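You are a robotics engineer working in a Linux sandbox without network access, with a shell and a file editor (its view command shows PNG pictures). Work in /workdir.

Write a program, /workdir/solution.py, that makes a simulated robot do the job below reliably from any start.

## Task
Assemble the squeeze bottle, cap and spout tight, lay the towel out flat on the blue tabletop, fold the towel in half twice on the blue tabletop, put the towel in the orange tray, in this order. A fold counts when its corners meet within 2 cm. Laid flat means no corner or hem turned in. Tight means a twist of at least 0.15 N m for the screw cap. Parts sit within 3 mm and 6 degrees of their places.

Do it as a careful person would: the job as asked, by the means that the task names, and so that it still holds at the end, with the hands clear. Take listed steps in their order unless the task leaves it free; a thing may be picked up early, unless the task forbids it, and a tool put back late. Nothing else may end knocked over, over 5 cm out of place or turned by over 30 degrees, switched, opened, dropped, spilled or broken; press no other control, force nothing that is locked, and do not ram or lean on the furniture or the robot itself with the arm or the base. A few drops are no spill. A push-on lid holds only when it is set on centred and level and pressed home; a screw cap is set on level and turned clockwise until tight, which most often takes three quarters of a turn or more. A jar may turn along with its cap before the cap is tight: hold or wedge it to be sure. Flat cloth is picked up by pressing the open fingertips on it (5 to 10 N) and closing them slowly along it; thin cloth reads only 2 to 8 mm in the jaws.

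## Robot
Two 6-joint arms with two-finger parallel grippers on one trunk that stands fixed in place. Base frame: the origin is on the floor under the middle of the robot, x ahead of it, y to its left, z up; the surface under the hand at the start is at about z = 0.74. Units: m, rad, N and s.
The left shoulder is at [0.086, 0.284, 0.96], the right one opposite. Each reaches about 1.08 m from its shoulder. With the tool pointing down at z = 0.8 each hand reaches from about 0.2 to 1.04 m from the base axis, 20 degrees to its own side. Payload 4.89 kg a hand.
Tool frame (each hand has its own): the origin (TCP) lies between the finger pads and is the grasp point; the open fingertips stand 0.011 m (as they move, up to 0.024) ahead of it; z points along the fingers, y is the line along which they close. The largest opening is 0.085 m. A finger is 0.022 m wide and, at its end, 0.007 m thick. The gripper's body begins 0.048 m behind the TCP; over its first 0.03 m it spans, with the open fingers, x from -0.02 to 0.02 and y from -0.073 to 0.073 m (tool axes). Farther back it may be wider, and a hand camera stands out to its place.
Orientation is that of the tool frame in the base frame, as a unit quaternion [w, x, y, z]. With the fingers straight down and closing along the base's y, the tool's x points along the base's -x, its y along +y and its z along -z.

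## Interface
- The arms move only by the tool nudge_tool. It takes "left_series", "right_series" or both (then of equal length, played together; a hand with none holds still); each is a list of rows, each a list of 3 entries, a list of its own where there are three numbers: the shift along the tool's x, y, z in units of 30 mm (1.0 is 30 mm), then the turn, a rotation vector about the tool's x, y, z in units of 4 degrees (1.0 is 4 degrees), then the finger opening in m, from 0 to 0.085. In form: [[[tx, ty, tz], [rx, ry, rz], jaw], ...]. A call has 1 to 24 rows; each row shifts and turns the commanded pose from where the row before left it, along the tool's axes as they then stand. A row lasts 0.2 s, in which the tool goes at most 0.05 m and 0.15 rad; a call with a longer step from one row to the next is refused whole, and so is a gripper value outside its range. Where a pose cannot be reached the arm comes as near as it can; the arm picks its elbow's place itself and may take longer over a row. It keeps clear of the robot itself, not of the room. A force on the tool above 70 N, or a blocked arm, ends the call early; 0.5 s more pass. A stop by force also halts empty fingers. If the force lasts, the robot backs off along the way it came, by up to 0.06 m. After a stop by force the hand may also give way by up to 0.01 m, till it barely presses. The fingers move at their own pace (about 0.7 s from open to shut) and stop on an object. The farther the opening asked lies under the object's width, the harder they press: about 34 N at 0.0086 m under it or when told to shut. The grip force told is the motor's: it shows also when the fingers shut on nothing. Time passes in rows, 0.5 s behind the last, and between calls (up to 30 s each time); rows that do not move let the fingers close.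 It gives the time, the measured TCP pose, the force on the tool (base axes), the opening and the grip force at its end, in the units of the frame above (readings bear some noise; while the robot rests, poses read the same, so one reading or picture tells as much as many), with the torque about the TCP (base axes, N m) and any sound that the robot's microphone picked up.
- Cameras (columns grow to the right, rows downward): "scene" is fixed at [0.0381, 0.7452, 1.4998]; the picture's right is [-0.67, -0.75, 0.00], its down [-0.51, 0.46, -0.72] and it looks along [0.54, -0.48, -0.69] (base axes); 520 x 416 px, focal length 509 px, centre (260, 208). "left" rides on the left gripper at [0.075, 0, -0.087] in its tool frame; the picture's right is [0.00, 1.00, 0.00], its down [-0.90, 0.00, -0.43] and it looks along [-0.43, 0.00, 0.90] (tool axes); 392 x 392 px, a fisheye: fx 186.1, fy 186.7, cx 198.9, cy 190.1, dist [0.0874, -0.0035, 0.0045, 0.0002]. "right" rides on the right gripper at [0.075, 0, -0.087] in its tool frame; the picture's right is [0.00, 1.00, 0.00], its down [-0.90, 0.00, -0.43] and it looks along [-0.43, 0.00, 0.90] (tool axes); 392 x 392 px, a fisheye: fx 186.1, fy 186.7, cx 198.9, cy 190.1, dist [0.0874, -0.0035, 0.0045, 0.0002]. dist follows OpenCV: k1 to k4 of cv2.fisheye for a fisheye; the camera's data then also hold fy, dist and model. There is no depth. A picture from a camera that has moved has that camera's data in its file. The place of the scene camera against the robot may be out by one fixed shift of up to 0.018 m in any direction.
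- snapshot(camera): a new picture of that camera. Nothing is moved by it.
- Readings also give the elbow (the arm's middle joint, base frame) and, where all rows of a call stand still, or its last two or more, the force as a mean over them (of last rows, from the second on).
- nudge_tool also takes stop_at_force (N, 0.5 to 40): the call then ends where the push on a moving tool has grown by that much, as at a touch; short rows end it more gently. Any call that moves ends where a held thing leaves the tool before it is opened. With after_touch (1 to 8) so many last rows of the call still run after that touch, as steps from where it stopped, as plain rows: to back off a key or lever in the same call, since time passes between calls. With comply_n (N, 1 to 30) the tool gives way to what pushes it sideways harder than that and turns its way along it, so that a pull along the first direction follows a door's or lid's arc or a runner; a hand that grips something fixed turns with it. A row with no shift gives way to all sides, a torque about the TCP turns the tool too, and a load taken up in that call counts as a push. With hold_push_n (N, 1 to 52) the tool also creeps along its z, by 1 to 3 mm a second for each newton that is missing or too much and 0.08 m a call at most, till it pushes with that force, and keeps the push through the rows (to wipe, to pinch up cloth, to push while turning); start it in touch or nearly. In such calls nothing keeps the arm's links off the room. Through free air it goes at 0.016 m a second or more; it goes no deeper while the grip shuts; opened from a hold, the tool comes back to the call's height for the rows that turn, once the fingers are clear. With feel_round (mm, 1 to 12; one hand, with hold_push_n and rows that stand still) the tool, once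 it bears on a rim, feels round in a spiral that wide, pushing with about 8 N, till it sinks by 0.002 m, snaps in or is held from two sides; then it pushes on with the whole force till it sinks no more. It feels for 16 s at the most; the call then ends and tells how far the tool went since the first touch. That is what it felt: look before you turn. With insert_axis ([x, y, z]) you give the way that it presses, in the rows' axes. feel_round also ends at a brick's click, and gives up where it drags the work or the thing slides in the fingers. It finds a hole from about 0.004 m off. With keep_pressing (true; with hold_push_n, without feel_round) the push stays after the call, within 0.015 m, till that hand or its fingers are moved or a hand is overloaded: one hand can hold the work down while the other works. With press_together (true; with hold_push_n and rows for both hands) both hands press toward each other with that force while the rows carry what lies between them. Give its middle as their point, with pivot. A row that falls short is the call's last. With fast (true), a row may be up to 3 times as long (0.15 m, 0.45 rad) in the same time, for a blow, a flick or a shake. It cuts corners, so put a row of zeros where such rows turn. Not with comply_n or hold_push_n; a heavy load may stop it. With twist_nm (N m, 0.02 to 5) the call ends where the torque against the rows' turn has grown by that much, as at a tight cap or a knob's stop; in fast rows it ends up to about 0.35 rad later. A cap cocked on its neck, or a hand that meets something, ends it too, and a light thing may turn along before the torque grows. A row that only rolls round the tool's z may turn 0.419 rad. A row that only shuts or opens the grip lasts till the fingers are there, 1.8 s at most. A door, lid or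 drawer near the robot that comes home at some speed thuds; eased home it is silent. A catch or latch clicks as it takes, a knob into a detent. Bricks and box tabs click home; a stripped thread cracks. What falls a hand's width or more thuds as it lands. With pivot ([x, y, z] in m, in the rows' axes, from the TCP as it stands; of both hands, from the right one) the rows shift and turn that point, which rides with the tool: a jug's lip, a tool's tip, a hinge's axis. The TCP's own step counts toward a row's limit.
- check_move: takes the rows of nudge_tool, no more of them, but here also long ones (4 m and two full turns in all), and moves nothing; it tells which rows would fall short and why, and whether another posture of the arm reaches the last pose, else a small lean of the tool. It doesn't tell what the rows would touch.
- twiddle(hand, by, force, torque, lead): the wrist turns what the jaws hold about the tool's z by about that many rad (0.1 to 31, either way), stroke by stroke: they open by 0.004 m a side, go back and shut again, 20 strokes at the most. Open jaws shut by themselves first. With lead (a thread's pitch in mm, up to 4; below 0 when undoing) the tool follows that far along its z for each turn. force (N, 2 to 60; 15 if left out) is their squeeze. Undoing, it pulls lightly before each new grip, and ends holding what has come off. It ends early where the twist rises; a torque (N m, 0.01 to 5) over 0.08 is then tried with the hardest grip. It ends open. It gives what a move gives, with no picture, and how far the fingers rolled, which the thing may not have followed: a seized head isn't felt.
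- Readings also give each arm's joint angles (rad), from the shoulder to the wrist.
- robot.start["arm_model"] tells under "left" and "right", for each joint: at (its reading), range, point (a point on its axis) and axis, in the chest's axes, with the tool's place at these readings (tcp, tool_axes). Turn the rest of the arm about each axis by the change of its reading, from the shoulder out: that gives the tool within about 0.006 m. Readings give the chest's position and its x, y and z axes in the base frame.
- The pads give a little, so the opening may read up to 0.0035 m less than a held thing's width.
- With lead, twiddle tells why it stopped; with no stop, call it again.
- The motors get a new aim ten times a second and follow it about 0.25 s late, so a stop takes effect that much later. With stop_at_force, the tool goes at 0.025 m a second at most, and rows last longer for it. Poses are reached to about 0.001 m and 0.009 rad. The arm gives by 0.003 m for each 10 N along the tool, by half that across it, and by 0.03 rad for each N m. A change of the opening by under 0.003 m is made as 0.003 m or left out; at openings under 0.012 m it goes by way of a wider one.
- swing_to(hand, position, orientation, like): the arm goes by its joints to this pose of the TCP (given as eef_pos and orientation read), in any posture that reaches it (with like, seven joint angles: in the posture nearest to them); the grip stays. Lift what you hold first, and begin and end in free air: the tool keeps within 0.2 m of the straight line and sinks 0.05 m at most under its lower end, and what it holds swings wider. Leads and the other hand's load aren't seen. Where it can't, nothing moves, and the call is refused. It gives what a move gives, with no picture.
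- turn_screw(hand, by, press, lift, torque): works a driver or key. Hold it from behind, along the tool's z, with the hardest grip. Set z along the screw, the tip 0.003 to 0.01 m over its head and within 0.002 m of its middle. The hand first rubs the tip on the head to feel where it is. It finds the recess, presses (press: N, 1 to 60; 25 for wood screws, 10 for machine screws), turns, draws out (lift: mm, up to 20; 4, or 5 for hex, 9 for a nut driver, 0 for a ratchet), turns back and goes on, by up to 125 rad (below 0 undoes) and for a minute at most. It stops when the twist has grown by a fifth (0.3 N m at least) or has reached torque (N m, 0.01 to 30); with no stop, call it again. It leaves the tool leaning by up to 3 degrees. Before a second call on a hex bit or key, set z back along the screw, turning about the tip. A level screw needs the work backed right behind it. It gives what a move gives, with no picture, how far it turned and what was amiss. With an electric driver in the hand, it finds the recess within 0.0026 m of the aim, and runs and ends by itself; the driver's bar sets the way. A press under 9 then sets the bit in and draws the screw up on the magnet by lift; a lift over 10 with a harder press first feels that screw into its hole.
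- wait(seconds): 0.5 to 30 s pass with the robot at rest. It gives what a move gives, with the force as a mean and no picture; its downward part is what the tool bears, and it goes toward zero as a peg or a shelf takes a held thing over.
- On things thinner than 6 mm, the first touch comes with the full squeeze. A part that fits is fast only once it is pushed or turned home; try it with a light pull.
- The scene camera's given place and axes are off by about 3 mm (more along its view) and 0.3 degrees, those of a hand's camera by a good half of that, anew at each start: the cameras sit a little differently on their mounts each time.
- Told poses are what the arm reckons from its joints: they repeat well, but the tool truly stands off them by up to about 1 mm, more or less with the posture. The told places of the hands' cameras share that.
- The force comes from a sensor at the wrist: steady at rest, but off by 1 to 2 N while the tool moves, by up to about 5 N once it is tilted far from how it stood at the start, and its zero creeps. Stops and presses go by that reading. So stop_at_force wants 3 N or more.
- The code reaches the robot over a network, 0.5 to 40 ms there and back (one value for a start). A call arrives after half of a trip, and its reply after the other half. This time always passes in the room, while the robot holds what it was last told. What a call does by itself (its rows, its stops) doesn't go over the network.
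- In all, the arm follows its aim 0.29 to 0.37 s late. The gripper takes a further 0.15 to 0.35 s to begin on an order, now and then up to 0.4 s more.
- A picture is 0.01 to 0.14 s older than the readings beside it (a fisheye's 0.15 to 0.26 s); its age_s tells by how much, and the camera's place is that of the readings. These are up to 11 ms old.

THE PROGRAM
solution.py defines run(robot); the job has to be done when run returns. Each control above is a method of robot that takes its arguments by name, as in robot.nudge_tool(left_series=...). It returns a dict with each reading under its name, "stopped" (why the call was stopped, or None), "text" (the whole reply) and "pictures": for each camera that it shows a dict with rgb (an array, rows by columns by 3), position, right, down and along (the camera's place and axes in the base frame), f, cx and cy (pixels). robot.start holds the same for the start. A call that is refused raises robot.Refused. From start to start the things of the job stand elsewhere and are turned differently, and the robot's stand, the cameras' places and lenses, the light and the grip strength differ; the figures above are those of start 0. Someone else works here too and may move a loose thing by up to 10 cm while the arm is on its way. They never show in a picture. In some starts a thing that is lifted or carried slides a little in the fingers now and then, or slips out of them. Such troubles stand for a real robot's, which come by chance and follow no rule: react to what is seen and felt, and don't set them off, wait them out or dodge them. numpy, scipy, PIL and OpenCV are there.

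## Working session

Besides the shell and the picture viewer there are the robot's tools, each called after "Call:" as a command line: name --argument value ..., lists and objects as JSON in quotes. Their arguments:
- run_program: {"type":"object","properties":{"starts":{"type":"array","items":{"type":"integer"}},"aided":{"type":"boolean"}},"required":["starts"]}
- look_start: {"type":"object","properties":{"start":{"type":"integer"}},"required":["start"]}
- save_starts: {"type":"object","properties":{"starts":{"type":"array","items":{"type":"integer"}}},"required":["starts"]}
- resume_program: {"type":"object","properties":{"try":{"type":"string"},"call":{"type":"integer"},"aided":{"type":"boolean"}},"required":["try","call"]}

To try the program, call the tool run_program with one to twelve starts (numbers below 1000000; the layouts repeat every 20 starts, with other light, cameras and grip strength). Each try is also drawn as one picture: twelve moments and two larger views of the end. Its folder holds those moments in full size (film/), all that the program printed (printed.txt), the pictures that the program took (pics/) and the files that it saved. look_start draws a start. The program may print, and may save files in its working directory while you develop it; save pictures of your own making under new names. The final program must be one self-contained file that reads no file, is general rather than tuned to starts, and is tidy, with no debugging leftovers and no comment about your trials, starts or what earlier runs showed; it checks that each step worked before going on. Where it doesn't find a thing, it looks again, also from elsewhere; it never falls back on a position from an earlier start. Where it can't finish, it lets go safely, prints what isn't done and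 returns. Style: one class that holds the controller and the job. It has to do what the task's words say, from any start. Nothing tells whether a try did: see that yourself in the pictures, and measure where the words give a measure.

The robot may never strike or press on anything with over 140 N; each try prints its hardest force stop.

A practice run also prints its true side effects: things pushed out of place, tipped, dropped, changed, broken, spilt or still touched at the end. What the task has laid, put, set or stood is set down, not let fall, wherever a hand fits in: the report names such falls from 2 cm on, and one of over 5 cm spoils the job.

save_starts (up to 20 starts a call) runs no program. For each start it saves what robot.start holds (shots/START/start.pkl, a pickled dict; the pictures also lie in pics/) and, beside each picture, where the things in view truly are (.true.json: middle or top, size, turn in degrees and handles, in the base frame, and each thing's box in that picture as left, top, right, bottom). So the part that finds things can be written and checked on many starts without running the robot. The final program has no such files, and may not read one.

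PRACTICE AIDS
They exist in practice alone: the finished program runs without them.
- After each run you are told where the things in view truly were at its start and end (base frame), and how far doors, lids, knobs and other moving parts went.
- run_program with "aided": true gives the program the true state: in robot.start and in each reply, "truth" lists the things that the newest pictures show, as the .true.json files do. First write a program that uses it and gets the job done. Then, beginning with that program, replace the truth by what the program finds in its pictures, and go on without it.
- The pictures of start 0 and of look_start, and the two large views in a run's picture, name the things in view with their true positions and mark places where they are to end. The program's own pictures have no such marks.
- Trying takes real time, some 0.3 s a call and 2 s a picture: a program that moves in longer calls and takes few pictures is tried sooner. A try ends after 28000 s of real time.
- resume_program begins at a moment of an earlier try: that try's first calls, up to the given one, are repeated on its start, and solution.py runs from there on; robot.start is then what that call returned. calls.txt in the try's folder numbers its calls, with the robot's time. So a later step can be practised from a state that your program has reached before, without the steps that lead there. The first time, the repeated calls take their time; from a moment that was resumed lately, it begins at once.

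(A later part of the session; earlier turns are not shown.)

```bash
cd /workdir; cat src/a_head.py
```

```text
"""Assemble the squeeze bottle, lay the towel out, fold it twice and put it in the tray."""
from itertools import chain
from types import SimpleNamespace

import cv2
import numpy as np
from scipy.spatial.transform import Rotation

HANDS = ("left", "right")
SIDE = {"left": 1.0, "right": -1.0}
UP = np.array([0.0, 0.0, 1.0])
LEFT = np.array([0.0, 1.0])
TABLE = 0.74
OPEN = 0.085
TIPS = 0.024
TRAVEL = TABLE + 0.23
ARM_BASE = {"left": np.array([0.06, 0.42]), "right": np.array([0.06, -0.42])}
TOWEL_LONG, TOWEL_SHORT, MARGIN = 0.435, 0.316, 0.021
INSET = 0.03
HOLDER = 0.05

# Heights of the bottle's parts where they stand and where they belong.
NECK, SEATED_TUBE, TIGHT_CAP = TABLE + 0.128, TABLE + 0.130, TABLE + 0.140
LOOSE_TUBE, LOOSE_CAP, COLLAR = TABLE + 0.126, TABLE + 0.025, TABLE + 0.062

# Round marks: the radii of a dark middle and of the lighter band round it.
MOUTH = (0.006, 0.009, 0.010, 0.012)
BORE = (0.0, 0.002, 0.004, 0.009)
CAP_HOLE = (0.0, 0.003, 0.005, 0.009)

# Parts that stand: the height of the TCP and of their foot when they are gripped, their width there and the opening asked.
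STANDING = {"bottle": (NECK + 0.01, TABLE, 0.0246, 0.0), "capped bottle": (TIGHT_CAP + 0.008, TABLE, 0.0328, 0.0),
            "tube": (LOOSE_TUBE + 0.019, TABLE + 0.006, 0.0236, 0.018), "cap": (LOOSE_CAP + 0.008, TABLE, 0.0328, 0.0),
            "spout": (COLLAR + 0.017, COLLAR - 0.018, 0.0127, 0.0)}

# Parts that lie on their side, about the point where they are gripped and with x toward their upper end: their colour and the least
# fit that counts, their outline as bars (from, to, half width), the height and slope of their axis and the way to their foot;
# then the grip: its width and the opening asked, the tool's lean, and how far the point lies ahead of the TCP.
LYING = {
    "bottle": SimpleNamespace(colour="white", least=0.68, bars=[((-0.079, 0), (0.025, 0), 0.032), ((0, 0), (0.038, 0), 0.023), ((0, 0), (0.057, 0), 0.015)],
                              rest=0.028, slope=0.0, foot=0.075, size=0.055, squeeze=0.048, lean=-0.35, ahead=0.003),
    "tube": SimpleNamespace(colour="white", least=0.55, bars=[((-0.125, 0), (-0.01, 0), 0.003), ((-0.019, 0), (-0.005, 0), 0.01)],
                            rest=0.0124, slope=0.075, foot=0.125, size=0.0236, squeeze=0.018, lean=0.0, ahead=0.0136),
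    "cap": SimpleNamespace(colour="cap", least=0.55, bars=[((-0.0125, 0), (0.0125, 0), 0.0165)],
                           rest=0.0145, slope=0.0, foot=0.0145, size=0.0328, squeeze=0.0, lean=-0.6, ahead=0.018),
    "spout": SimpleNamespace(colour="yellow", least=0.45, bars=[((-0.022, 0), (0.016, 0), 0.0033), ((-0.012, 0), (0.002, 0), 0.0065), ((0.015, 0), (0.027, 0.02), 0.0025)],
                             rest=0.0065, slope=0.0, foot=0.022, size=0.0127, squeeze=0.0, lean=0.0, ahead=0.019)}

# Where the hand needs room on the table, about the TCP and with the camera at -x.
HAND = np.array([[0, 0.035], [0, -0.035], [0, 0.06], [0, -0.06], [-0.05, 0], [-0.075, 0.015], [-0.075, -0.015], [-0.095, 0]])

# A step that may be tried again, and a thing that can't be found.
Failed, Lost = RuntimeError, LookupError


def unit(v):
    v = np.asarray(v, float)
    return v / np.linalg.norm(v)


def norm(v):
    return float(np.linalg.norm(v))


def at(xy, z):
    return np.array([xy[0], xy[1], z], float)


def across(v):
    """The plane vector turned a quarter to the left."""
    return np.array([-v[1], v[0]], float)


def heading(v):
    return float(np.arctan2(v[1], v[0]))


def toward(angle):
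    return np.array([np.cos(angle), np.sin(angle)])


def wrap(angle):
    return (angle + np.pi) % (2 * np.pi) - np.pi


def turned(axis, angle):
    return Rotation.from_rotvec(unit(axis) * angle).as_matrix()


def down(yaw=0.0):
    """Tool axes with the fingers down and the camera looking along yaw."""
    return turned(UP, yaw) @ np.diag([-1.0, 1.0, -1.0])


def leaned(axes, way, angle):
    """The axes with the fingertips swung by angle toward a direction of the plane."""
    return turned([way[1], -way[0], 0.0], angle) @ axes


def within_reach(hand, position):
    """The position, drawn in toward the arm's base as far as a hand that points down needs it."""
    offset = position[:2] - ARM_BASE[hand]
    limit = np.sqrt(0.835 - (position[2] - 0.71) ** 2)
    return at(ARM_BASE[hand] + offset * min(1.0, limit / norm(offset)), position[2])


def wrist_yaw(place, yaw):
    """The nearest yaw that the left wrist can take over a place."""
    arm = heading(place[:2] - ARM_BASE["left"]) + 0.27
    return float(np.clip(yaw, max(arm - 2.7, -2.7), min(arm + 2.7, 2.7)))


def project(pic, points):
    """Pixels (column, row) of base-frame points in a hand camera's picture."""
    d = np.asarray(points, float) - pic["position"]
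    x, y, z = d @ pic["right"], d @ pic["down"], d @ pic["along"]
    r = np.hypot(x, y) + 1e-12
    t = np.arctan2(r, z)
    s = t * (1 + np.polyval([*pic["dist"][::-1], 0.0], t * t)) / r
    return np.stack([pic["cx"] - 0.5 + pic["f"] * x * s, pic["cy"] - 0.5 + pic["fy"] * y * s], -1)


def unhidden(pic, uv):
    """Which pixels show the room, not the open gripper or the lens's rim."""
    u, v = (uv[..., 0] - pic["cx"]) / pic["f"], (uv[..., 1] - pic["cy"]) / pic["fy"]
    rows, columns = pic["rgb"].shape[:2]
    inside = (uv[..., 0] > 1) & (uv[..., 0] < columns - 2) & (uv[..., 1] > 1) & (uv[..., 1] < rows - 2)
    return inside & (np.hypot(u, v) < 1.15) & ((v < 0.12) | (pic["open"] & (np.abs(u) < 0.3) & (v < 0.56)))


def colours(rgb):
    """Log red over blue, log green over blue and log brightness."""
    log = np.log(rgb.astype(np.float32) + 6)
    return np.stack([log[..., 0] - log[..., 2], log[..., 1] - log[..., 2], log.mean(-1)], -1)


def table_colour(pic):
    """The colour of the tabletop, which is the bluest large thing in any view."""
    c = colours(cv2.GaussianBlur(pic["rgb"], (0, 0), 1.5))[::2, ::2].reshape(-1, 3)
    c = c[c[:, 2] > 4.3]
    return np.median(c[c[:, 0] < np.percentile(c[:, 0], 8) + 0.12], axis=0)


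def plan_view(pic, centre, half, cell, z=TABLE):
    """The picture laid on a level plane, with its colours relative to the tabletop's."""
    steps = half - (np.arange(round(2 * half / cell)) + 0.5) * cell
    xy = np.stack(np.meshgrid(centre[0] + steps, centre[1] + steps, indexing="ij"), -1)
    uv = project(pic, np.dstack([xy, np.full(xy.shape[:2], z)])).astype(np.float32)
    rgb = cv2.remap(cv2.GaussianBlur(pic["rgb"], (0, 0), 0.6), uv[..., 0], uv[..., 1], cv2.INTER_LINEAR)
    warm, green, light = np.moveaxis(colours(rgb) - table_colour(pic), -1, 0)
    seen = unhidden(pic, uv)
    return SimpleNamespace(
        xy=xy, cell=cell, eye=pic["position"], rgb=rgb, seen=seen, warm=warm, green=green, light=light,
        blue=seen & (warm < 0.2) & (green < 0.3) & (light > -0.9),
        white=seen & (np.abs(warm - 0.36) < 0.14) & (light > -0.5),
        red=seen & (warm - green > 0.6) & (green < 0.48),
        orange=seen & (warm > 0.9) & (green > 0.52),
        yellow=seen & (warm > 0.65) & (green > 0.62 * warm),
        cap=seen & (green - warm > 0.3))


def whole_view(pic, z=TABLE):
    return plan_view(pic, (0.7, 0.0), 0.85, 0.0025, z)


def cells(view, points):
    """The index of points of the plane in the images of a plan view."""
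    index = np.round((view.xy[0, 0] - points) / view.cell).astype(int).clip(0, len(view.xy) - 1)
    return index[..., 0], index[..., 1]


def sample(view, image, points):
    return image[cells(view, points)]


def clearance(view, things):
    """The distance of each place from the nearest thing."""
    return cv2.distanceTransform((~things).astype(np.uint8), cv2.DIST_L2, 5) * view.cell


def band_kernel(cell, inner, outer, sector=None):
    """A filter that averages over a ring, or over one eighth of it."""
    steps = np.arange(-round(outer / cell), round(outer / cell) + 1) * cell
    x, y = np.meshgrid(steps, steps, indexing="ij")
    kernel = (np.hypot(x, y) >= inner) & (np.hypot(x, y) <= outer)
    if sector is not None and inner > 0:
        kernel &= np.abs(wrap(np.arctan2(y, x) - sector * np.pi / 4)) <= np.pi / 8
    return (kernel / kernel.sum()).astype(np.float32)


def band_mean(view, image, inner, outer, sector=None):
    return cv2.filter2D(image.astype(np.float32), -1, band_kernel(view.cell, inner, outer, sector))


def peaks(view, score, least, apart=0.03):
    """The places where a score is highest, best first."""
    score, found = score.copy(), []
    while score.max() > least and len(found) < 3:
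        found.append(view.xy.reshape(-1, 2)[score.argmax()])
        score[np.linalg.norm(view.xy - found[-1], axis=-1) < apart] = least
    return found


def find_mark(pic, guess, z, radii, reach):
    """The middle of a round mark at height z within reach of a guess, or None."""
    view = plan_view(pic, guess, reach + 0.015, 0.0004, z)
    inner, outer = (np.array([band_mean(view, view.light, *band, k) for k in range(8)]) for band in (radii[:2], radii[2:]))
    contrast = np.sort(outer - inner, axis=0)
    if radii is CAP_HOLE:
        coloured = band_mean(view, view.cap, 0.004, 0.014) > 0.6
    else:
        coloured = band_mean(view, view.seen & (np.abs(view.warm - 0.36) < 0.14), 0.0, 0.0105) > 0.9
    even = (contrast[:3].mean(0) - 2 * outer.std(0)) * (coloured & (np.linalg.norm(view.xy - guess, axis=-1) < reach))
    if even.max() < 0.19:
        return None
    near = np.linalg.norm(view.xy - view.xy.reshape(-1, 2)[even.argmax()], axis=-1) < 0.003
    score = contrast.mean(0)[near]
    return np.average(view.xy[near], axis=0, weights=(score - 0.7 * score.max()).clip(0))


def find_raised(pics, guess, z, radii):
    """The middle of a round mark near a guess, if two views bear out that it is at height z."""
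    first, second = (find_mark(pic, guess, z, radii, 0.03) for pic in pics)
    return None if first is None or second is None or norm(second - first) > 0.0028 else first


def find_spout(pic, guess, reach):
    """The middle of the spout's collar in the holder and the heading of its nozzle, seen from straight above, or None."""
    view = plan_view(pic, guess, reach + 0.03, 0.0004, COLLAR)
    stout = band_mean(view, view.yellow, 0.0, 0.0065) * (band_mean(view, view.cap, 0.0, 0.02) < 0.02)
    stout[np.linalg.norm(view.xy - guess, axis=-1) > reach] = 0
    if stout.max() < 0.7:
        return None
    spout = blob(view.yellow, stout == stout.max())
    stem = view.xy[spout & (stout > 0.9 * stout.max())].mean(0)
    nozzle = view.xy[spout & (np.linalg.norm(view.xy - stem, axis=-1) > 0.009)]
    if len(nozzle) < 30 or fit_box(view.xy[spout])[2] > 0.046 or sample(view, band_mean(view, view.blue, 0.008, 0.016), stem) > 0.3:
        return None
    along = unit(nozzle.mean(0) - stem)
    back = np.percentile((view.xy[spout] - stem) @ along, 0.7)
    return stem + (back + 0.006) * along, heading(along)


def on_bottle(pic, place):
    """Whether the bottle's round shoulder shows round a place."""
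    view = plan_view(pic, place, 0.04, 0.001, TABLE + 0.095)
    shoulder, beside = (np.abs(np.linalg.norm(view.xy - place, axis=-1) - radius) < 0.002 for radius in (0.024, 0.033))
    return (view.white | view.yellow | view.cap)[shoulder].mean() > 0.93 and view.white[beside].mean() < 0.45


def find_top(pic, guess):
    """The middle of the standing bottle near a guess and how many parts are on it, or None."""
    view = plan_view(pic, guess, 0.05, 0.0005, TIGHT_CAP)
    capped = band_mean(view, view.cap | view.yellow, 0.0, 0.016)
    if capped.max() > 0.85 and band_mean(view, view.yellow, 0.0, 0.016)[capped > 0.85].min() > 0.12:
        tops = [(view.xy[capped > capped.max() - 0.03].mean(0), 3)]
    else:
        marks = ((2, TIGHT_CAP, CAP_HOLE), (0, NECK, MOUTH), (1, SEATED_TUBE, BORE))
        tops = ((find_mark(pic, guess, z, radii, 0.03), parts) for parts, z, radii in marks)
    return next((top for top in tops if top[0] is not None and on_bottle(pic, top[0])), None)


def outline_points(part, step):
    """Points that fill a lying part's outline, and points of a band round it."""
    steps = np.arange(-0.14, 0.07, step) + step / 3
    points = np.stack(np.meshgrid(steps, step * np.arange(-round(0.04 / step), round(0.04 / step) + 1)), -1).reshape(-1, 2)
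    beyond = []
    for start, end, half in part.bars:
        offset, along = points - np.add(start, end) / 2, np.subtract(end, start)
        beyond.append(np.maximum(np.abs(offset @ unit(along)) - norm(along) / 2, np.abs(offset @ across(unit(along))) - half))
    beyond = np.min(beyond, axis=0)
    return points[beyond < 0], points[(beyond > step / 2) & (beyond < step * 1.5 + 0.001)]


def fit_outline(view, shown, part, places, angles, step):
    """For each place, how well the part's outline fits what is shown there at best, and its axes in that fit."""
    body, band = (points[::1 + len(points) * len(places) // 150000] for points in outline_points(part, step))
    frames = np.array([[toward(a), side * across(toward(a))] for a in angles for side in (1, -1)])
    scores = np.array([sample(view, shown, places[:, None] + body @ f).mean(1)
                       * (1 - sample(view, shown, places[:, None] + band @ f).mean(1)) for f in frames])
    return scores.max(0), frames[scores.argmax(0)]


def likely_places(pics, part, allowed):
    """The places where the pictures of the whole table may show a lying part, best first."""
    views = [whole_view(pic, TABLE + part.rest * 0.8) for pic in pics]
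    view, shown = views[0], np.sum([getattr(v, part.colour) for v in views], axis=0) / (np.sum([v.seen for v in views], axis=0) + 0.2)
    near = allowed & (band_mean(view, shown, 0.0, 0.01) > 0.1) & (band_mean(view, shown, part.size, part.size + 0.01) < 0.6)
    near[::2] = near[:, ::2] = False
    score = np.zeros(near.shape)
    if near.any():
        score[near] = fit_outline(view, shown, part, view.xy[near], np.radians(np.arange(0, 360, 4)), 0.003)[0]
    return peaks(view, score, 0.2)


def fit_lying(pic, part, guess, base):
    """The best fit near a guess of a part that lies at that height over the table."""
    view = plan_view(pic, guess, 0.18, 0.001, TABLE + base + part.rest * 0.8)
    shown = cv2.GaussianBlur(getattr(view, part.colour).astype(np.float32), (0, 0), 1.0)
    place, angle = guess, 0.0
    for reach, grain, sweep, turn in ((0.03, 0.003, 180, 4), (0.003, 0.0005, 5, 1)):
        steps = np.arange(-reach, reach + 1e-6, grain)
        places = place + np.stack(np.meshgrid(steps, steps), -1).reshape(-1, 2)
        scores, frames = fit_outline(view, shown, part, places, angle + np.radians(np.arange(-sweep, sweep, turn)), max(grain, 0.001))
        place, frame = places[scores.argmax()], frames[scores.argmax()]
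        angle = heading(frame[0])
    return SimpleNamespace(place=place, up=frame[0], base=base, frame=frame, view=view, score=scores.max())


def find_lying(pics, part, guess):
    """A part that two views show near a guess, on the table or on something low, with the points it covers and the room round it; or None."""
    found = fit_lying(pics[0], part, guess, 0.0)
    shift, way = fit_lying(pics[1], part, found.place, 0.0).place - found.place, pics[0]["position"] - pics[1]["position"]
    base = shift @ unit(way[:2]) * (found.view.eye[2] - TABLE) / norm(way[:2] + shift)
    if base > 0.02 > part.rest:
        found = fit_lying(pics[0], part, found.place, base)
    if found.score < part.least or base > HOLDER + 0.02:
        return None
    view, own = found.view, np.zeros(found.view.seen.shape, bool)
    own[cells(view, found.place + outline_points(part, 0.001)[0] @ found.frame)] = True
    found.points = view.xy[getattr(view, part.colour) & grown(own, 9)]
    found.room = clearance(view, opened(view.seen & (view.warm > 0.2) & ~grown(own, 11), 3))
    return found


def crowding(found, middle, yaw, width):
    """How badly a grip on a lying part is hemmed in by other things."""
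    frame = np.array([toward(yaw), across(toward(yaw))])
    fingers = np.array([(x, side * (width / 2 + y)) for x in (-0.009, 0, 0.009) for side in (-1, 1) for y in (0.005, 0.01, 0.014)])
    return (15 * (0.004 - sample(found.view, found.room, middle + fingers @ frame)).clip(0).sum()
            + (0.03 - sample(found.view, found.room, middle + HAND @ frame)).clip(0).sum())


def awkward(found, width):
    """Whether a lying part is turned or hemmed in so that it can't be gripped with the camera toward its upper end."""
    yaw = heading(-found.up)
    return wrist_yaw(found.place, yaw) != yaw or (not found.base and crowding(found, found.place, yaw, width) > 0.02)


def clearest_grip(found):
    """The middle, yaw and width of a grip on a lying part that keeps the hand clear of other things; not the same each time."""
    centre, options = found.points.mean(0), []
    for spot in found.points[::1 + len(found.points) // 60]:
        for yaw in np.linspace(wrist_yaw(spot, -np.pi), wrist_yaw(spot, np.pi), 21):
            side = across(toward(yaw))
            between = (found.points[np.abs((found.points - spot) @ toward(yaw)) < 0.012] - spot) @ side
            middle, width = spot + side * (between.max() + between.min()) / 2, np.ptp(between)
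            cost = crowding(found, middle, yaw, width) + 2 * width + 10 * (width > 0.068) + 1.5 * norm(middle - centre) + 0.005 * abs(yaw)
            options.append((cost + np.random.uniform(0, 0.03), middle, yaw, width))
    return min(options, key=lambda option: option[0])[1:]


def bottle_likeness(pic, places):
    """How well the picture fits a bottle that stands at each of the places, and where it can tell."""
    rows, columns = pic["rgb"].shape[:2]
    warm = (colours(cv2.GaussianBlur(pic["rgb"], (0, 0), 0.6)) - table_colour(pic))[..., 0]
    white, blue = np.abs(warm - 0.36) < 0.14, warm < 0.2
    ray = places - pic["position"][:2]
    side = ray[..., ::-1] * [-1, 1] / (np.linalg.norm(ray, axis=-1, keepdims=True) + 1e-9)

    def share(mask, spots):
        uv = np.array([project(pic, np.dstack([places + offset * side, np.full(places.shape[:2], TABLE + z)]))
                       for offset, z in spots])
        hit = mask[uv[..., 1].round().astype(int).clip(0, rows - 1), uv[..., 0].round().astype(int).clip(0, columns - 1)]
        return hit.mean(0), unhidden(pic, uv).all(0)

    inside, seen = share(white, [(s * 0.022, z) for s in (-1, 0, 1) for z in (0.003, 0.03, 0.09)] + [(0, 0.11), (0, 0.127)])
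    beside, _ = share(blue, [(s * 0.037, z) for s in (-1, 1) for z in (0.003, 0.03, 0.06, 0.09)])
    return inside ** 3 * (0.3 + 0.7 * beside), seen


def disc(size):
    size = max(1, round(size)) | 1
    return cv2.getStructuringElement(cv2.MORPH_ELLIPSE, (size, size))


def opened(mask, size):
    return cv2.morphologyEx(mask.astype(np.uint8), cv2.MORPH_OPEN, disc(size)) > 0


def hull(mask):
    if not mask.any():
        return mask
    return cv2.fillConvexPoly(np.zeros(mask.shape, np.uint8), cv2.convexHull(cv2.findNonZero(mask.astype(np.uint8))), 1) > 0


def grown(mask, size):
    return cv2.dilate(mask.astype(np.uint8), disc(size)) > 0


def filled(mask):
    outlines, _ = cv2.findContours(mask.astype(np.uint8), cv2.RETR_EXTERNAL, cv2.CHAIN_APPROX_NONE)
    return cv2.drawContours(np.zeros(mask.shape, np.uint8), outlines, -1, 1, -1) > 0


def blob(mask, weight):
    """The connected part of mask that holds the most of weight; empty if none holds any."""
    count, labels = cv2.connectedComponents(mask.astype(np.uint8))
    score = np.bincount(labels[mask & weight], minlength=count)
    return (labels == score.argmax()) & mask


def outline(view, mask):
    """The points round a connected mask, in order."""
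    lines, _ = cv2.findContours(mask.astype(np.uint8), cv2.RETR_EXTERNAL, cv2.CHAIN_APPROX_NONE)
    line = max(lines, key=len)[:, 0]
    return view.xy[line[:, 1], line[:, 0]]


def farthest(points, direction, depth=0.001):
    """The middle of the points that lie farthest along a direction."""
    reach = points @ unit(direction)
    best = points[reach.argmax()]
    return points[(reach >= reach.max() - depth) & (np.linalg.norm(points - best, axis=1) < 0.02)].mean(0)


def fit_line(points):
    middle = points.mean(0)
    return middle, np.linalg.svd(points - middle, full_matrices=False)[2][0]


def fit_box(points):
    """Middle, long axis, length and width of the smallest rectangle round the points."""
    (x, y), (a, b), angle = cv2.minAreaRect((points * 1000).astype(np.float32))
    axis = toward(np.radians(angle))
    return np.array([x, y]) / 1000, axis if a >= b else across(axis), max(a, b) / 1000, min(a, b) / 1000


def inside(box, points, margin=0.0):
    offset = points - box.middle
    return (np.abs(offset @ box.axis) < box.length / 2 + margin) & (np.abs(offset @ across(box.axis)) < box.width / 2 + margin)


def behind(view, box):
    """Where a box that stands on the table covers a plan view."""
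    shares = np.linspace(0, box.height / (view.eye[2] - TABLE), 3)
    return np.any([inside(box, view.xy + (view.eye[:2] - view.xy) * s, 0.004) for s in shares], axis=0)


def measure_towel(view, mask):
    """The box round the towel's outline, the outline's corners (far or near, left or right) and how well they fill the box."""
    rim = outline(view, mask)
    middle, axis, _, _ = fit_box(rim)
    axis = max(axis, across(axis), key=lambda a: abs(a[1]))
    left = axis * np.sign(axis[1])
    far = -across(left)
    depth, breadth = np.ptp(rim @ far), np.ptp(rim @ left)
    corners = {(i, j): farthest(rim, i * far + j * left) for i in (-1, 1) for j in (-1, 1)}
    blunt = max(norm(middle + (i * depth * far + j * breadth * left) / 2 - c) for (i, j), c in corners.items())
    area = mask.sum() * view.cell ** 2
    return SimpleNamespace(view=view, mask=mask, stripes=opened(view.red & mask, 9), rim=rim, middle=middle, left=left, far=far,
                           corners=corners, depth=depth, breadth=breadth, blunt=blunt, fill=area / (depth * breadth),
                           spread=area / (TOWEL_LONG * TOWEL_SHORT))


def hem_lies_out(towel, end):
    """Whether the near (-1) or far (1) hem shows at full length, with its whole white margin outside the stripe."""
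    right, left = towel.corners[end, -1], towel.corners[end, 1]
    if norm(left - right) < TOWEL_LONG - 0.012:
        return False
    along = unit(left - right)
    steps, offsets = np.arange(0.006, norm(left - right) - 0.006, 0.004), np.arange(-0.07, 0.05, 0.001)
    points = right + steps[:, None, None] * along - end * offsets[None, :, None] * across(along)
    hem, stripe = (np.where(sample(towel.view, image, points), offsets, np.nan) for image in (towel.mask, towel.stripes))
    return bool((np.fmax.reduce(hem, axis=1) - np.fmax.reduce(stripe, axis=1) >= MARGIN - 0.005).all())


def stripe_pieces(towel, edge):
    """The long pieces of stripe, longest first: a spot inside either end, their side, near (-1) or far (1), and whether they run steeply."""
    count, labels = cv2.connectedComponents(towel.stripes.astype(np.uint8))
    pieces = []
    for label in range(1, count):
        points = towel.view.xy[labels == label]
        middle, along = fit_line(points)
        steep = abs(along[1]) < 0.65
        points = points[np.abs(points[:, 0] - edge - 0.19) < (0.17 if steep else 1.0)]
        reach = (points - middle) @ along * np.copysign(1, along[1])
        if len(reach) and np.ptp(reach) > (0.19 if steep else 0.22):
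            right, left = (points[np.abs((s * reach).max() - INSET - s * reach) < 0.012].mean(0) for s in (-1, 1))
            end = 1 if (towel.view.xy[towel.mask].mean(0) - right) @ across(left - right) > 0 else -1
            if min(right[0], left[0]) > edge + 0.03:
                pieces.append(SimpleNamespace(length=np.ptp(reach), right=right, left=left, end=end, steep=steep))
    return sorted(pieces, key=lambda p: -p.length)


def trailing_path(start, end, length):
    """A path for cloth that hangs by that length: its lower end is set down and dragged, and the rest follows."""
    way, spare = np.sign(end - start), abs(end - start) - length
    path = [(start, length + 0.03), (start + 0.01 * way, length + 0.01), (start + 0.06 * way, length - 0.02),
            (start + (0.06 + spare) * way, length - 0.04), (end - 0.015 * way, 0.024), (end, 0.009)]
    return [(depth, 0, height, 0) for depth, height in path]


def hem_path(end, overhang):
    """A path that lays the towel down by one hem. The other trails, drawn over the table's edge or dragged on the top."""
    length = TOWEL_SHORT - 0.052
    if end < 0:
        return trailing_path(*((0.31, -0.012) if overhang else (0.35, 0.05)), length)
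    return [(depth, 0, height, 0) for depth, height in ((-0.06, 0.32), (-0.06, 0.17), (0.03, 0.16), (0.2, 0.09), (0.295, 0.024), (0.31, 0.009))]


def sideways_path(end, side, slack):
    """A path that lays the towel down so that the side that dangles trails as well."""
    path = [(0.0, 1, 0.35), (0.02, 1, 0.29), (0.08, 1, 0.24), (0.19, 1, 0.17), (0.23, 0.7, 0.12), (0.29, 0.07, 0.03), (0.30, 0, 0.009)]
    return [(0.01 + way if end > 0 else 0.35 - way, side * (min(0.14, 2 * slack + 0.02) * trail - slack), height, 0) for way, trail, height in path]
```

```bash
cd /workdir; cat src/b_motion.py src/c_survey.py src/f_run.py
```

```text
class Job:
    """The controller of both arms and the steps of the job."""

    def __init__(self, robot):
        self.robot = robot
        self.now, self.heard = robot.start, []
        self.jaw = {h: OPEN if self.width(h) > 0.08 else 0.0 for h in HANDS}
        self.mount = {h: np.zeros(3) for h in HANDS}
        self.map = self.edge = self.pictures = None
        self.places, self.leads, self.surveys = {}, {}, 0
        self.held = self.origin = self.foot = self.lean = self.upright = None
        self.spot = self.parts = self.nozzle = None
        self.steadied = self.tight = self.snapped = False
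        self.held_end = 1
        self.misses = self.passes = self.short_passes = self.slack = 0
        self.doubled = self.last_loose = None
        self.done = [False] * 4

    # ---- readings and motion ----

    def call(self, name, **arguments):
        try:
            reply = getattr(self.robot, name)(**arguments)
        except self.robot.Refused as error:
            raise Failed(str(error)) from error
        if "left_eef_pos" in reply:
            self.now = reply
        self.heard += [line for line in reply["text"].splitlines() if line.startswith("heard")]
        return reply

    def pos(self, hand):
        return np.array(self.now[hand + "_eef_pos"], float)

    def axes(self, hand):
        return Rotation.from_quat(np.roll(self.now[hand + "_orientation"], -1)).as_matrix()

    def width(self, hand):
        return self.now[hand + "_grip_width"]

    def force(self, hand):
        return np.array(self.now[hand + "_force"], float)

    def picture(self, hand):
        pic = dict(self.call("snapshot", camera=hand)["pictures"][hand], open=self.width(hand) > 0.08)
        pic["position"] = pic["position"] + self.axes(hand) @ self.mount[hand]
        return pic

    def rows(self, hand, poses):
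        """The rows that lead from the hand's present pose through (position, axes, jaw) poses."""
        p, r = self.pos(hand), self.axes(hand)
        rows = []
        for q, s, jaw in poses:
            turn = Rotation.from_matrix(r.T @ s).as_rotvec() / np.radians(4)
            rows.append([(r.T @ (q - p) / 0.03).tolist(), turn.tolist(), float(jaw)])
            p, r = q, s
        return rows

    def sampled(self, stations, step, turn):
        """Stations ({hand: (position, axes, jaw)}, any of them None to keep it) cut into rows' worth of poses."""
        last = {h: (self.pos(h), self.axes(h), self.jaw[h]) for h in HANDS if any(h in s for s in stations)}
        poses = []
        for station in stations:
            goal = {h: tuple(old if new is None else np.asarray(new, float)
                             for old, new in zip(last[h], (*station.get(h, ()), None, None, None))) for h in last}
            spin = {h: [Rotation.from_matrix(pose[h][1] @ down().T).as_rotvec() for pose in (last, goal)] for h in last}
            length = max(max(norm(goal[h][0] - last[h][0]) / step, norm(spin[h][1] - spin[h][0]) / turn) for h in last)
            count = max(1, int(np.ceil(length - 1e-6)))
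            for t in np.arange(1, count + 1) / count:
                poses.append({h: ((1 - t) * last[h][0] + t * goal[h][0],
                                  Rotation.from_rotvec((1 - t) * spin[h][0] + t * spin[h][1]).as_matrix() @ down(),
                                  goal[h][2]) for h in last})
            last = goal
        return poses

    def play(self, series, **options):
        """Run {hand: rows}. True if a touch or twist that was asked for ended it; any other stop is an error."""
        stopped = self.call("nudge_tool", **{h + "_series": rows for h, rows in series.items()}, **options)["stopped"]
        self.jaw.update({h: rows[-1][2] for h, rows in series.items()})
        if stopped and "asked" not in stopped:
            raise Failed(stopped)
        return bool(stopped)

    def miss(self, station):
        return max(max(norm(self.pos(h) - p), 0.05 * Rotation.from_matrix(self.axes(h).T @ r).magnitude())
                   for h, (p, r, _) in station.items())

    def move(self, *stations, step=0.04, turn=0.115, rest=0, within=0.005, **options):
        """Go through the stations in straight lines. True if a touch that was asked for ended it."""
        poses = self.sampled(stations, step, turn)
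        poses += poses[-1:] * rest
        for first in range(0, len(poses), 24):
            part = poses[first:first + 24]
            if self.play({h: self.rows(h, [p[h] for p in part]) for h in part[0]}, **options):
                return True
            if self.miss(part[-1]) > within:
                self.call("wait", seconds=0.5)
            if self.miss(part[-1]) > 0.03:
                raise Failed("a pose is out of reach")
        if self.miss(poses[-1]) > within:
            mend = self.sampled(poses[-1:] * 2, step, turn)[:24]
            if self.play({h: self.rows(h, [p[h] for p in mend]) for h in mend[0]}, **options):
                return True
            if self.miss(poses[-1]) > 0.012:
                raise Failed("a pose is out of reach")
        return False

    def go(self, hand, position=None, axes=None, jaw=None, **options):
        return self.move({hand: (position, axes, jaw)}, **options)

    def shift(self, hand, by, **options):
        return self.go(hand, self.pos(hand) + by, **options)

    def stand(self, hand, jaws, **options):
        """Rows that only set the fingers."""
        return self.play({hand: [[[0, 0, 0], [0, 0, 0], float(w)] for w in jaws]}, **options)

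    def lower(self, hand, z, force=4, step=0.003):
        """Go straight down to z at most. True if the hand met something."""
        return self.go(hand, at(self.pos(hand), z), step=step, stop_at_force=force)

    def can_reach(self, *stations):
        """Whether the arms get through the stations in straight lines."""
        series = {h + "_series": self.rows(h, [(*s[h][:2], self.jaw[h]) for s in stations]) for h in stations[0]}
        return "fall short" not in self.call("check_move", **series)["text"]

    def rise(self, height, hands=HANDS):
        low = {h: (within_reach(h, at(self.pos(h), height)),) for h in hands if self.pos(h)[2] < height - 0.005}
        if low:
            self.move(low, step=0.03)

    def hanging(self):
        """How much higher the left hand must keep for what hangs from it."""
        return 0.06 if self.held == "tube" else 0.0

    def travel(self, hand, position, axes, jaw=None, height=TRAVEL, **options):
        """Go up, across and down to a pose."""
        level = max(height + self.hanging(), position[2])
        self.move({hand: (within_reach(hand, at(self.pos(hand), max(level, self.pos(hand)[2]))),)},
                  {hand: (within_reach(hand, at(position, level)), axes, jaw)}, {hand: (position,)}, rest=1, **options)

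    def parked(self, hand):
        return np.array([0.40, SIDE[hand] * 0.52, TABLE + 0.30]), down(), OPEN

    # ---- the table as a whole ----

    def survey(self):
        """Look over the table from high up, each time from other places: its top, its front edge, the tray and where the parts may be."""
        hands = ["left"] if self.steadied else HANDS
        back, out = ((0.0, 0.0), (0.07, 0.12), (0.035, 0.06))[self.surveys % 3]
        self.surveys += 1
        self.rise(TABLE + 0.30, hands)
        self.pictures = []
        for x, y in ((0.52, 0.44), (0.76, 0.54), (0.72, 0.22)):
            self.move({h: (np.array([x - back, SIDE[h] * (y + out), TABLE + 0.35]), down(), None if self.held and h == "left" else OPEN)
                       for h in hands}, rest=1)
            self.pictures += [self.picture(h) for h in hands]
        if "right" in hands:
            self.go("right", *self.parked("right"))
            self.places["tray"] = self.find_tray(self.pictures) or self.places.get("tray")
        self.read_table(self.pictures)

    def read_table(self, pics):
        views = [whole_view(pic) for pic in pics]
        view = views[0]
        bare = opened(np.any([v.blue for v in views], axis=0), 3)
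        bare = blob(bare, bare)
        x, y = view.xy[..., 0], view.xy[..., 1]
        edge = float(np.median(np.where(bare, x, 9.0).min(0)[bare.any(0)]))
        top = (x > edge + 0.008) & (y > y[bare].min() + 0.015) & (y < y[bare].max() - 0.015)
        view.things = opened(top & ~bare, 3)
        self.map, self.edge = view, edge
        small = top & (band_mean(view, opened(view.things, 0.11 / view.cell), 0.0, 0.03) < 0.75)
        near = np.linalg.norm(view.xy - ARM_BASE["left"], axis=-1) < 0.92
        view.open = top & near & (band_mean(view, bare, 0.035, 0.05) > 0.25)
        small &= near
        around = small * band_mean(view, bare, 0.025, 0.055)
        uncapped = self.agreed(pics, COLLAR, "cap", 0.02) < 0.01
        self.leads = {"tube": [], "cap": peaks(view, self.agreed(pics, LOOSE_CAP, "cap", 0.014) * around.clip(0) ** 0.5, 0.15),
                      "spout": peaks(view, self.agreed(pics, COLLAR, "yellow", 0.007) * around * uncapped, 0.03)}
        coarse = SimpleNamespace(xy=view.xy[::2, ::2])
        likeness, seen = np.array([bottle_likeness(pic, coarse.xy) for pic in pics]).swapaxes(0, 1)
        covered = small & (band_mean(view, view.things, 0.0, 0.02) > 0.8)
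        alone = covered * band_mean(view, bare, 0.04, 0.06).clip(0) ** 0.5
        self.leads["bottle"] = peaks(coarse, (likeness * seen).sum(0) / (seen.sum(0) + 0.5) * alone[::2, ::2], 0.25)

    def agreed(self, pics, z, colour, radius):
        """The share of a colour round each place at height z, as the pictures that show the place agree on it."""
        views = [whole_view(pic, z) for pic in pics]
        shares = np.array([band_mean(v, getattr(v, colour), 0.0, radius) for v in views])
        return (shares.clip(0) ** 0.5).sum(0) ** 2 / (np.sum([v.seen for v in views], axis=0) + 0.5) ** 2

    def find_tray(self, pics):
        """The middle of the tray and the direction of its long side, or None."""
        views = [whole_view(pic, TABLE + 0.035) for pic in pics]
        votes = np.sum([v.orange for v in views], axis=0)
        against = np.sum([v.blue for v in views], axis=0)
        mask = opened((votes > 0) & (against == 0), 5)
        mask = blob(mask, mask)
        middle, axis, length, width = fit_box(views[0].xy[mask]) if mask.any() else (None, None, 0, 0)
        if width < 0.18:
            return None
        return SimpleNamespace(middle=middle, axis=axis * np.sign(axis[0]), length=length, width=width, height=0.035)

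    def locate_tray(self):
        """Look at the tray where it was last seen, as it may have been moved; else look over the table."""
        for _ in range(5):
            old = self.places.get("tray")
            self.places["tray"] = new = old and self.find_tray([self.look_down(old.middle)])
            if new is None:
                self.survey()
            elif norm(new.middle - old.middle) < 0.02:
                return
        raise Lost("the tray is not in sight")

    def lane(self):
        """The y of the strip beside the tray where the towel is worked on."""
        tray = self.places["tray"]
        rim = tray.middle[1] + (abs(tray.axis[0]) * tray.width + abs(tray.axis[1]) * tray.length) / 2
        return rim + TOWEL_LONG / 2 + 0.022

    def room(self, *ignored):
        """The distance of each place from the nearest thing, leaving out what lies in the (middle, radius) discs."""
        things = self.map.things.copy()
        for middle, radius in ignored:
            things[np.linalg.norm(self.map.xy - middle, axis=-1) < radius] = False
        return clearance(self.map, things)

    def mark(self, middle, radius, taken):
        self.map.things[np.linalg.norm(self.map.xy - middle, axis=-1) < radius] = taken

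    def roomy_axes(self, spot, radius):
        """Downward axes that keep the fingers and the camera clear of whatever stands round a spot."""
        room = self.room((spot, radius))

        def cost(yaw):
            clear = sample(self.map, room, spot + HAND @ turned(UP, yaw)[:2, :2].T)
            return ((0.04 - clear).clip(0) ** 2).sum() + 2e-5 * abs(yaw)

        return down(min((wrist_yaw(spot, yaw) for yaw in np.radians(np.arange(-135, 136, 15))), key=cost))

    def side_axes(self, position, lean):
        """Axes for the left hand that lean that far with the camera on top, from a side where the wrist has room."""
        room = self.room((position[:2], 0.06))

        def cost(angle):
            behind = position[:2] - np.outer(np.arange(0.06, 0.34, 0.03), toward(angle))
            return (0.07 - sample(self.map, room, behind)).clip(0).sum() + 0.1 * abs(angle + 2.3)

        for angle in sorted(np.radians(np.arange(-195, -74, 15)), key=cost):
            axes = leaned(down(angle + np.pi), toward(angle), lean)
            if self.can_reach(*[{"left": (position + height * UP, axes)} for height in (0.15, 0.0)]):
                return axes
        raise Failed("the hand can't come from the side")

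    def free_spot(self):
        """A place with room all round, in easy reach of the left hand."""
        spots = np.array([self.in_lane(depth) + y * LEFT for depth in np.arange(0.1, 0.33, 0.02) for y in np.arange(-0.1, 0.61, 0.02)])
        strain = np.abs(np.linalg.norm(spots - ARM_BASE["left"], axis=1) - 0.55)
        return spots[(sample(self.map, self.room(), spots).clip(0, 0.15) - strain.clip(0.18) - 0.05 * strain).argmax()]

    def work_spot(self, bottle):
        """A place for the bottle well beside the towel's lane, with room for both hands; where it stands, if that will do."""
        room = self.room((bottle, 0.05))
        spots = [self.in_lane(depth) + y * LEFT for depth in np.arange(0.06, 0.27, 0.01) for y in np.arange(0.40, 0.51, 0.01)]

        def cost(spot):
            depth, aside = spot - self.in_lane(0.0)
            behind = spot - np.outer([0.08, 0.12, 0.16], unit(spot - ARM_BASE["right"]))
            return (30 * max(0.0, 0.11 - sample(self.map, room, spot)) + 3 * (0.04 - sample(self.map, room, behind)).clip(0).sum()
                    + 30 * max(0.0, norm(spot - ARM_BASE["right"]) - 1.03) + 30 * max(0.0, 0.39 - aside) + 0.5 * aside
                    + 1.5 * abs(depth - 0.16) + 0.2 * (spot is not bottle))

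        return min([bottle, *spots], key=cost)

    def low_way(self, start, end):
        """A point to go by so that the bottle, carried low, passes clear of other things; or None."""
        room = self.room((start, 0.05))
        for aside in sorted(np.arange(-0.16, 0.17, 0.02), key=abs):
            via = (start + end) / 2 + aside * across(unit(end - start))
            way = np.vstack([np.linspace(start, via, 30), np.linspace(via, end, 30)])
            if via[0] > self.edge + 0.06 and sample(self.map, room, way).min() > 0.042:
                return via
        return None



    # ---- the whole job ----

    def run(self):
        steps = ("assembling the bottle", "laying the towel out", "folding the towel", "putting the towel in the tray")
        try:
            self.survey()
            if self.places["tray"] is None:
                self.locate_tray()
            self.do_bottle()
            self.do_towel()
        except (Failed, Lost) as error:
            print("Stopped:", error)
        try:
            if self.done[0]:
                self.set_down()
            else:
                self.clear_hands()
            self.rise(TABLE + 0.30)
        except Failed as error:
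            print("Could not withdraw:", error)
        missing = [step for step, done in zip(steps, self.done) if not done]
        print("Not done: " + ", ".join(missing) if missing else "The job is done.")


def run(robot):
    Job(robot).run()
```

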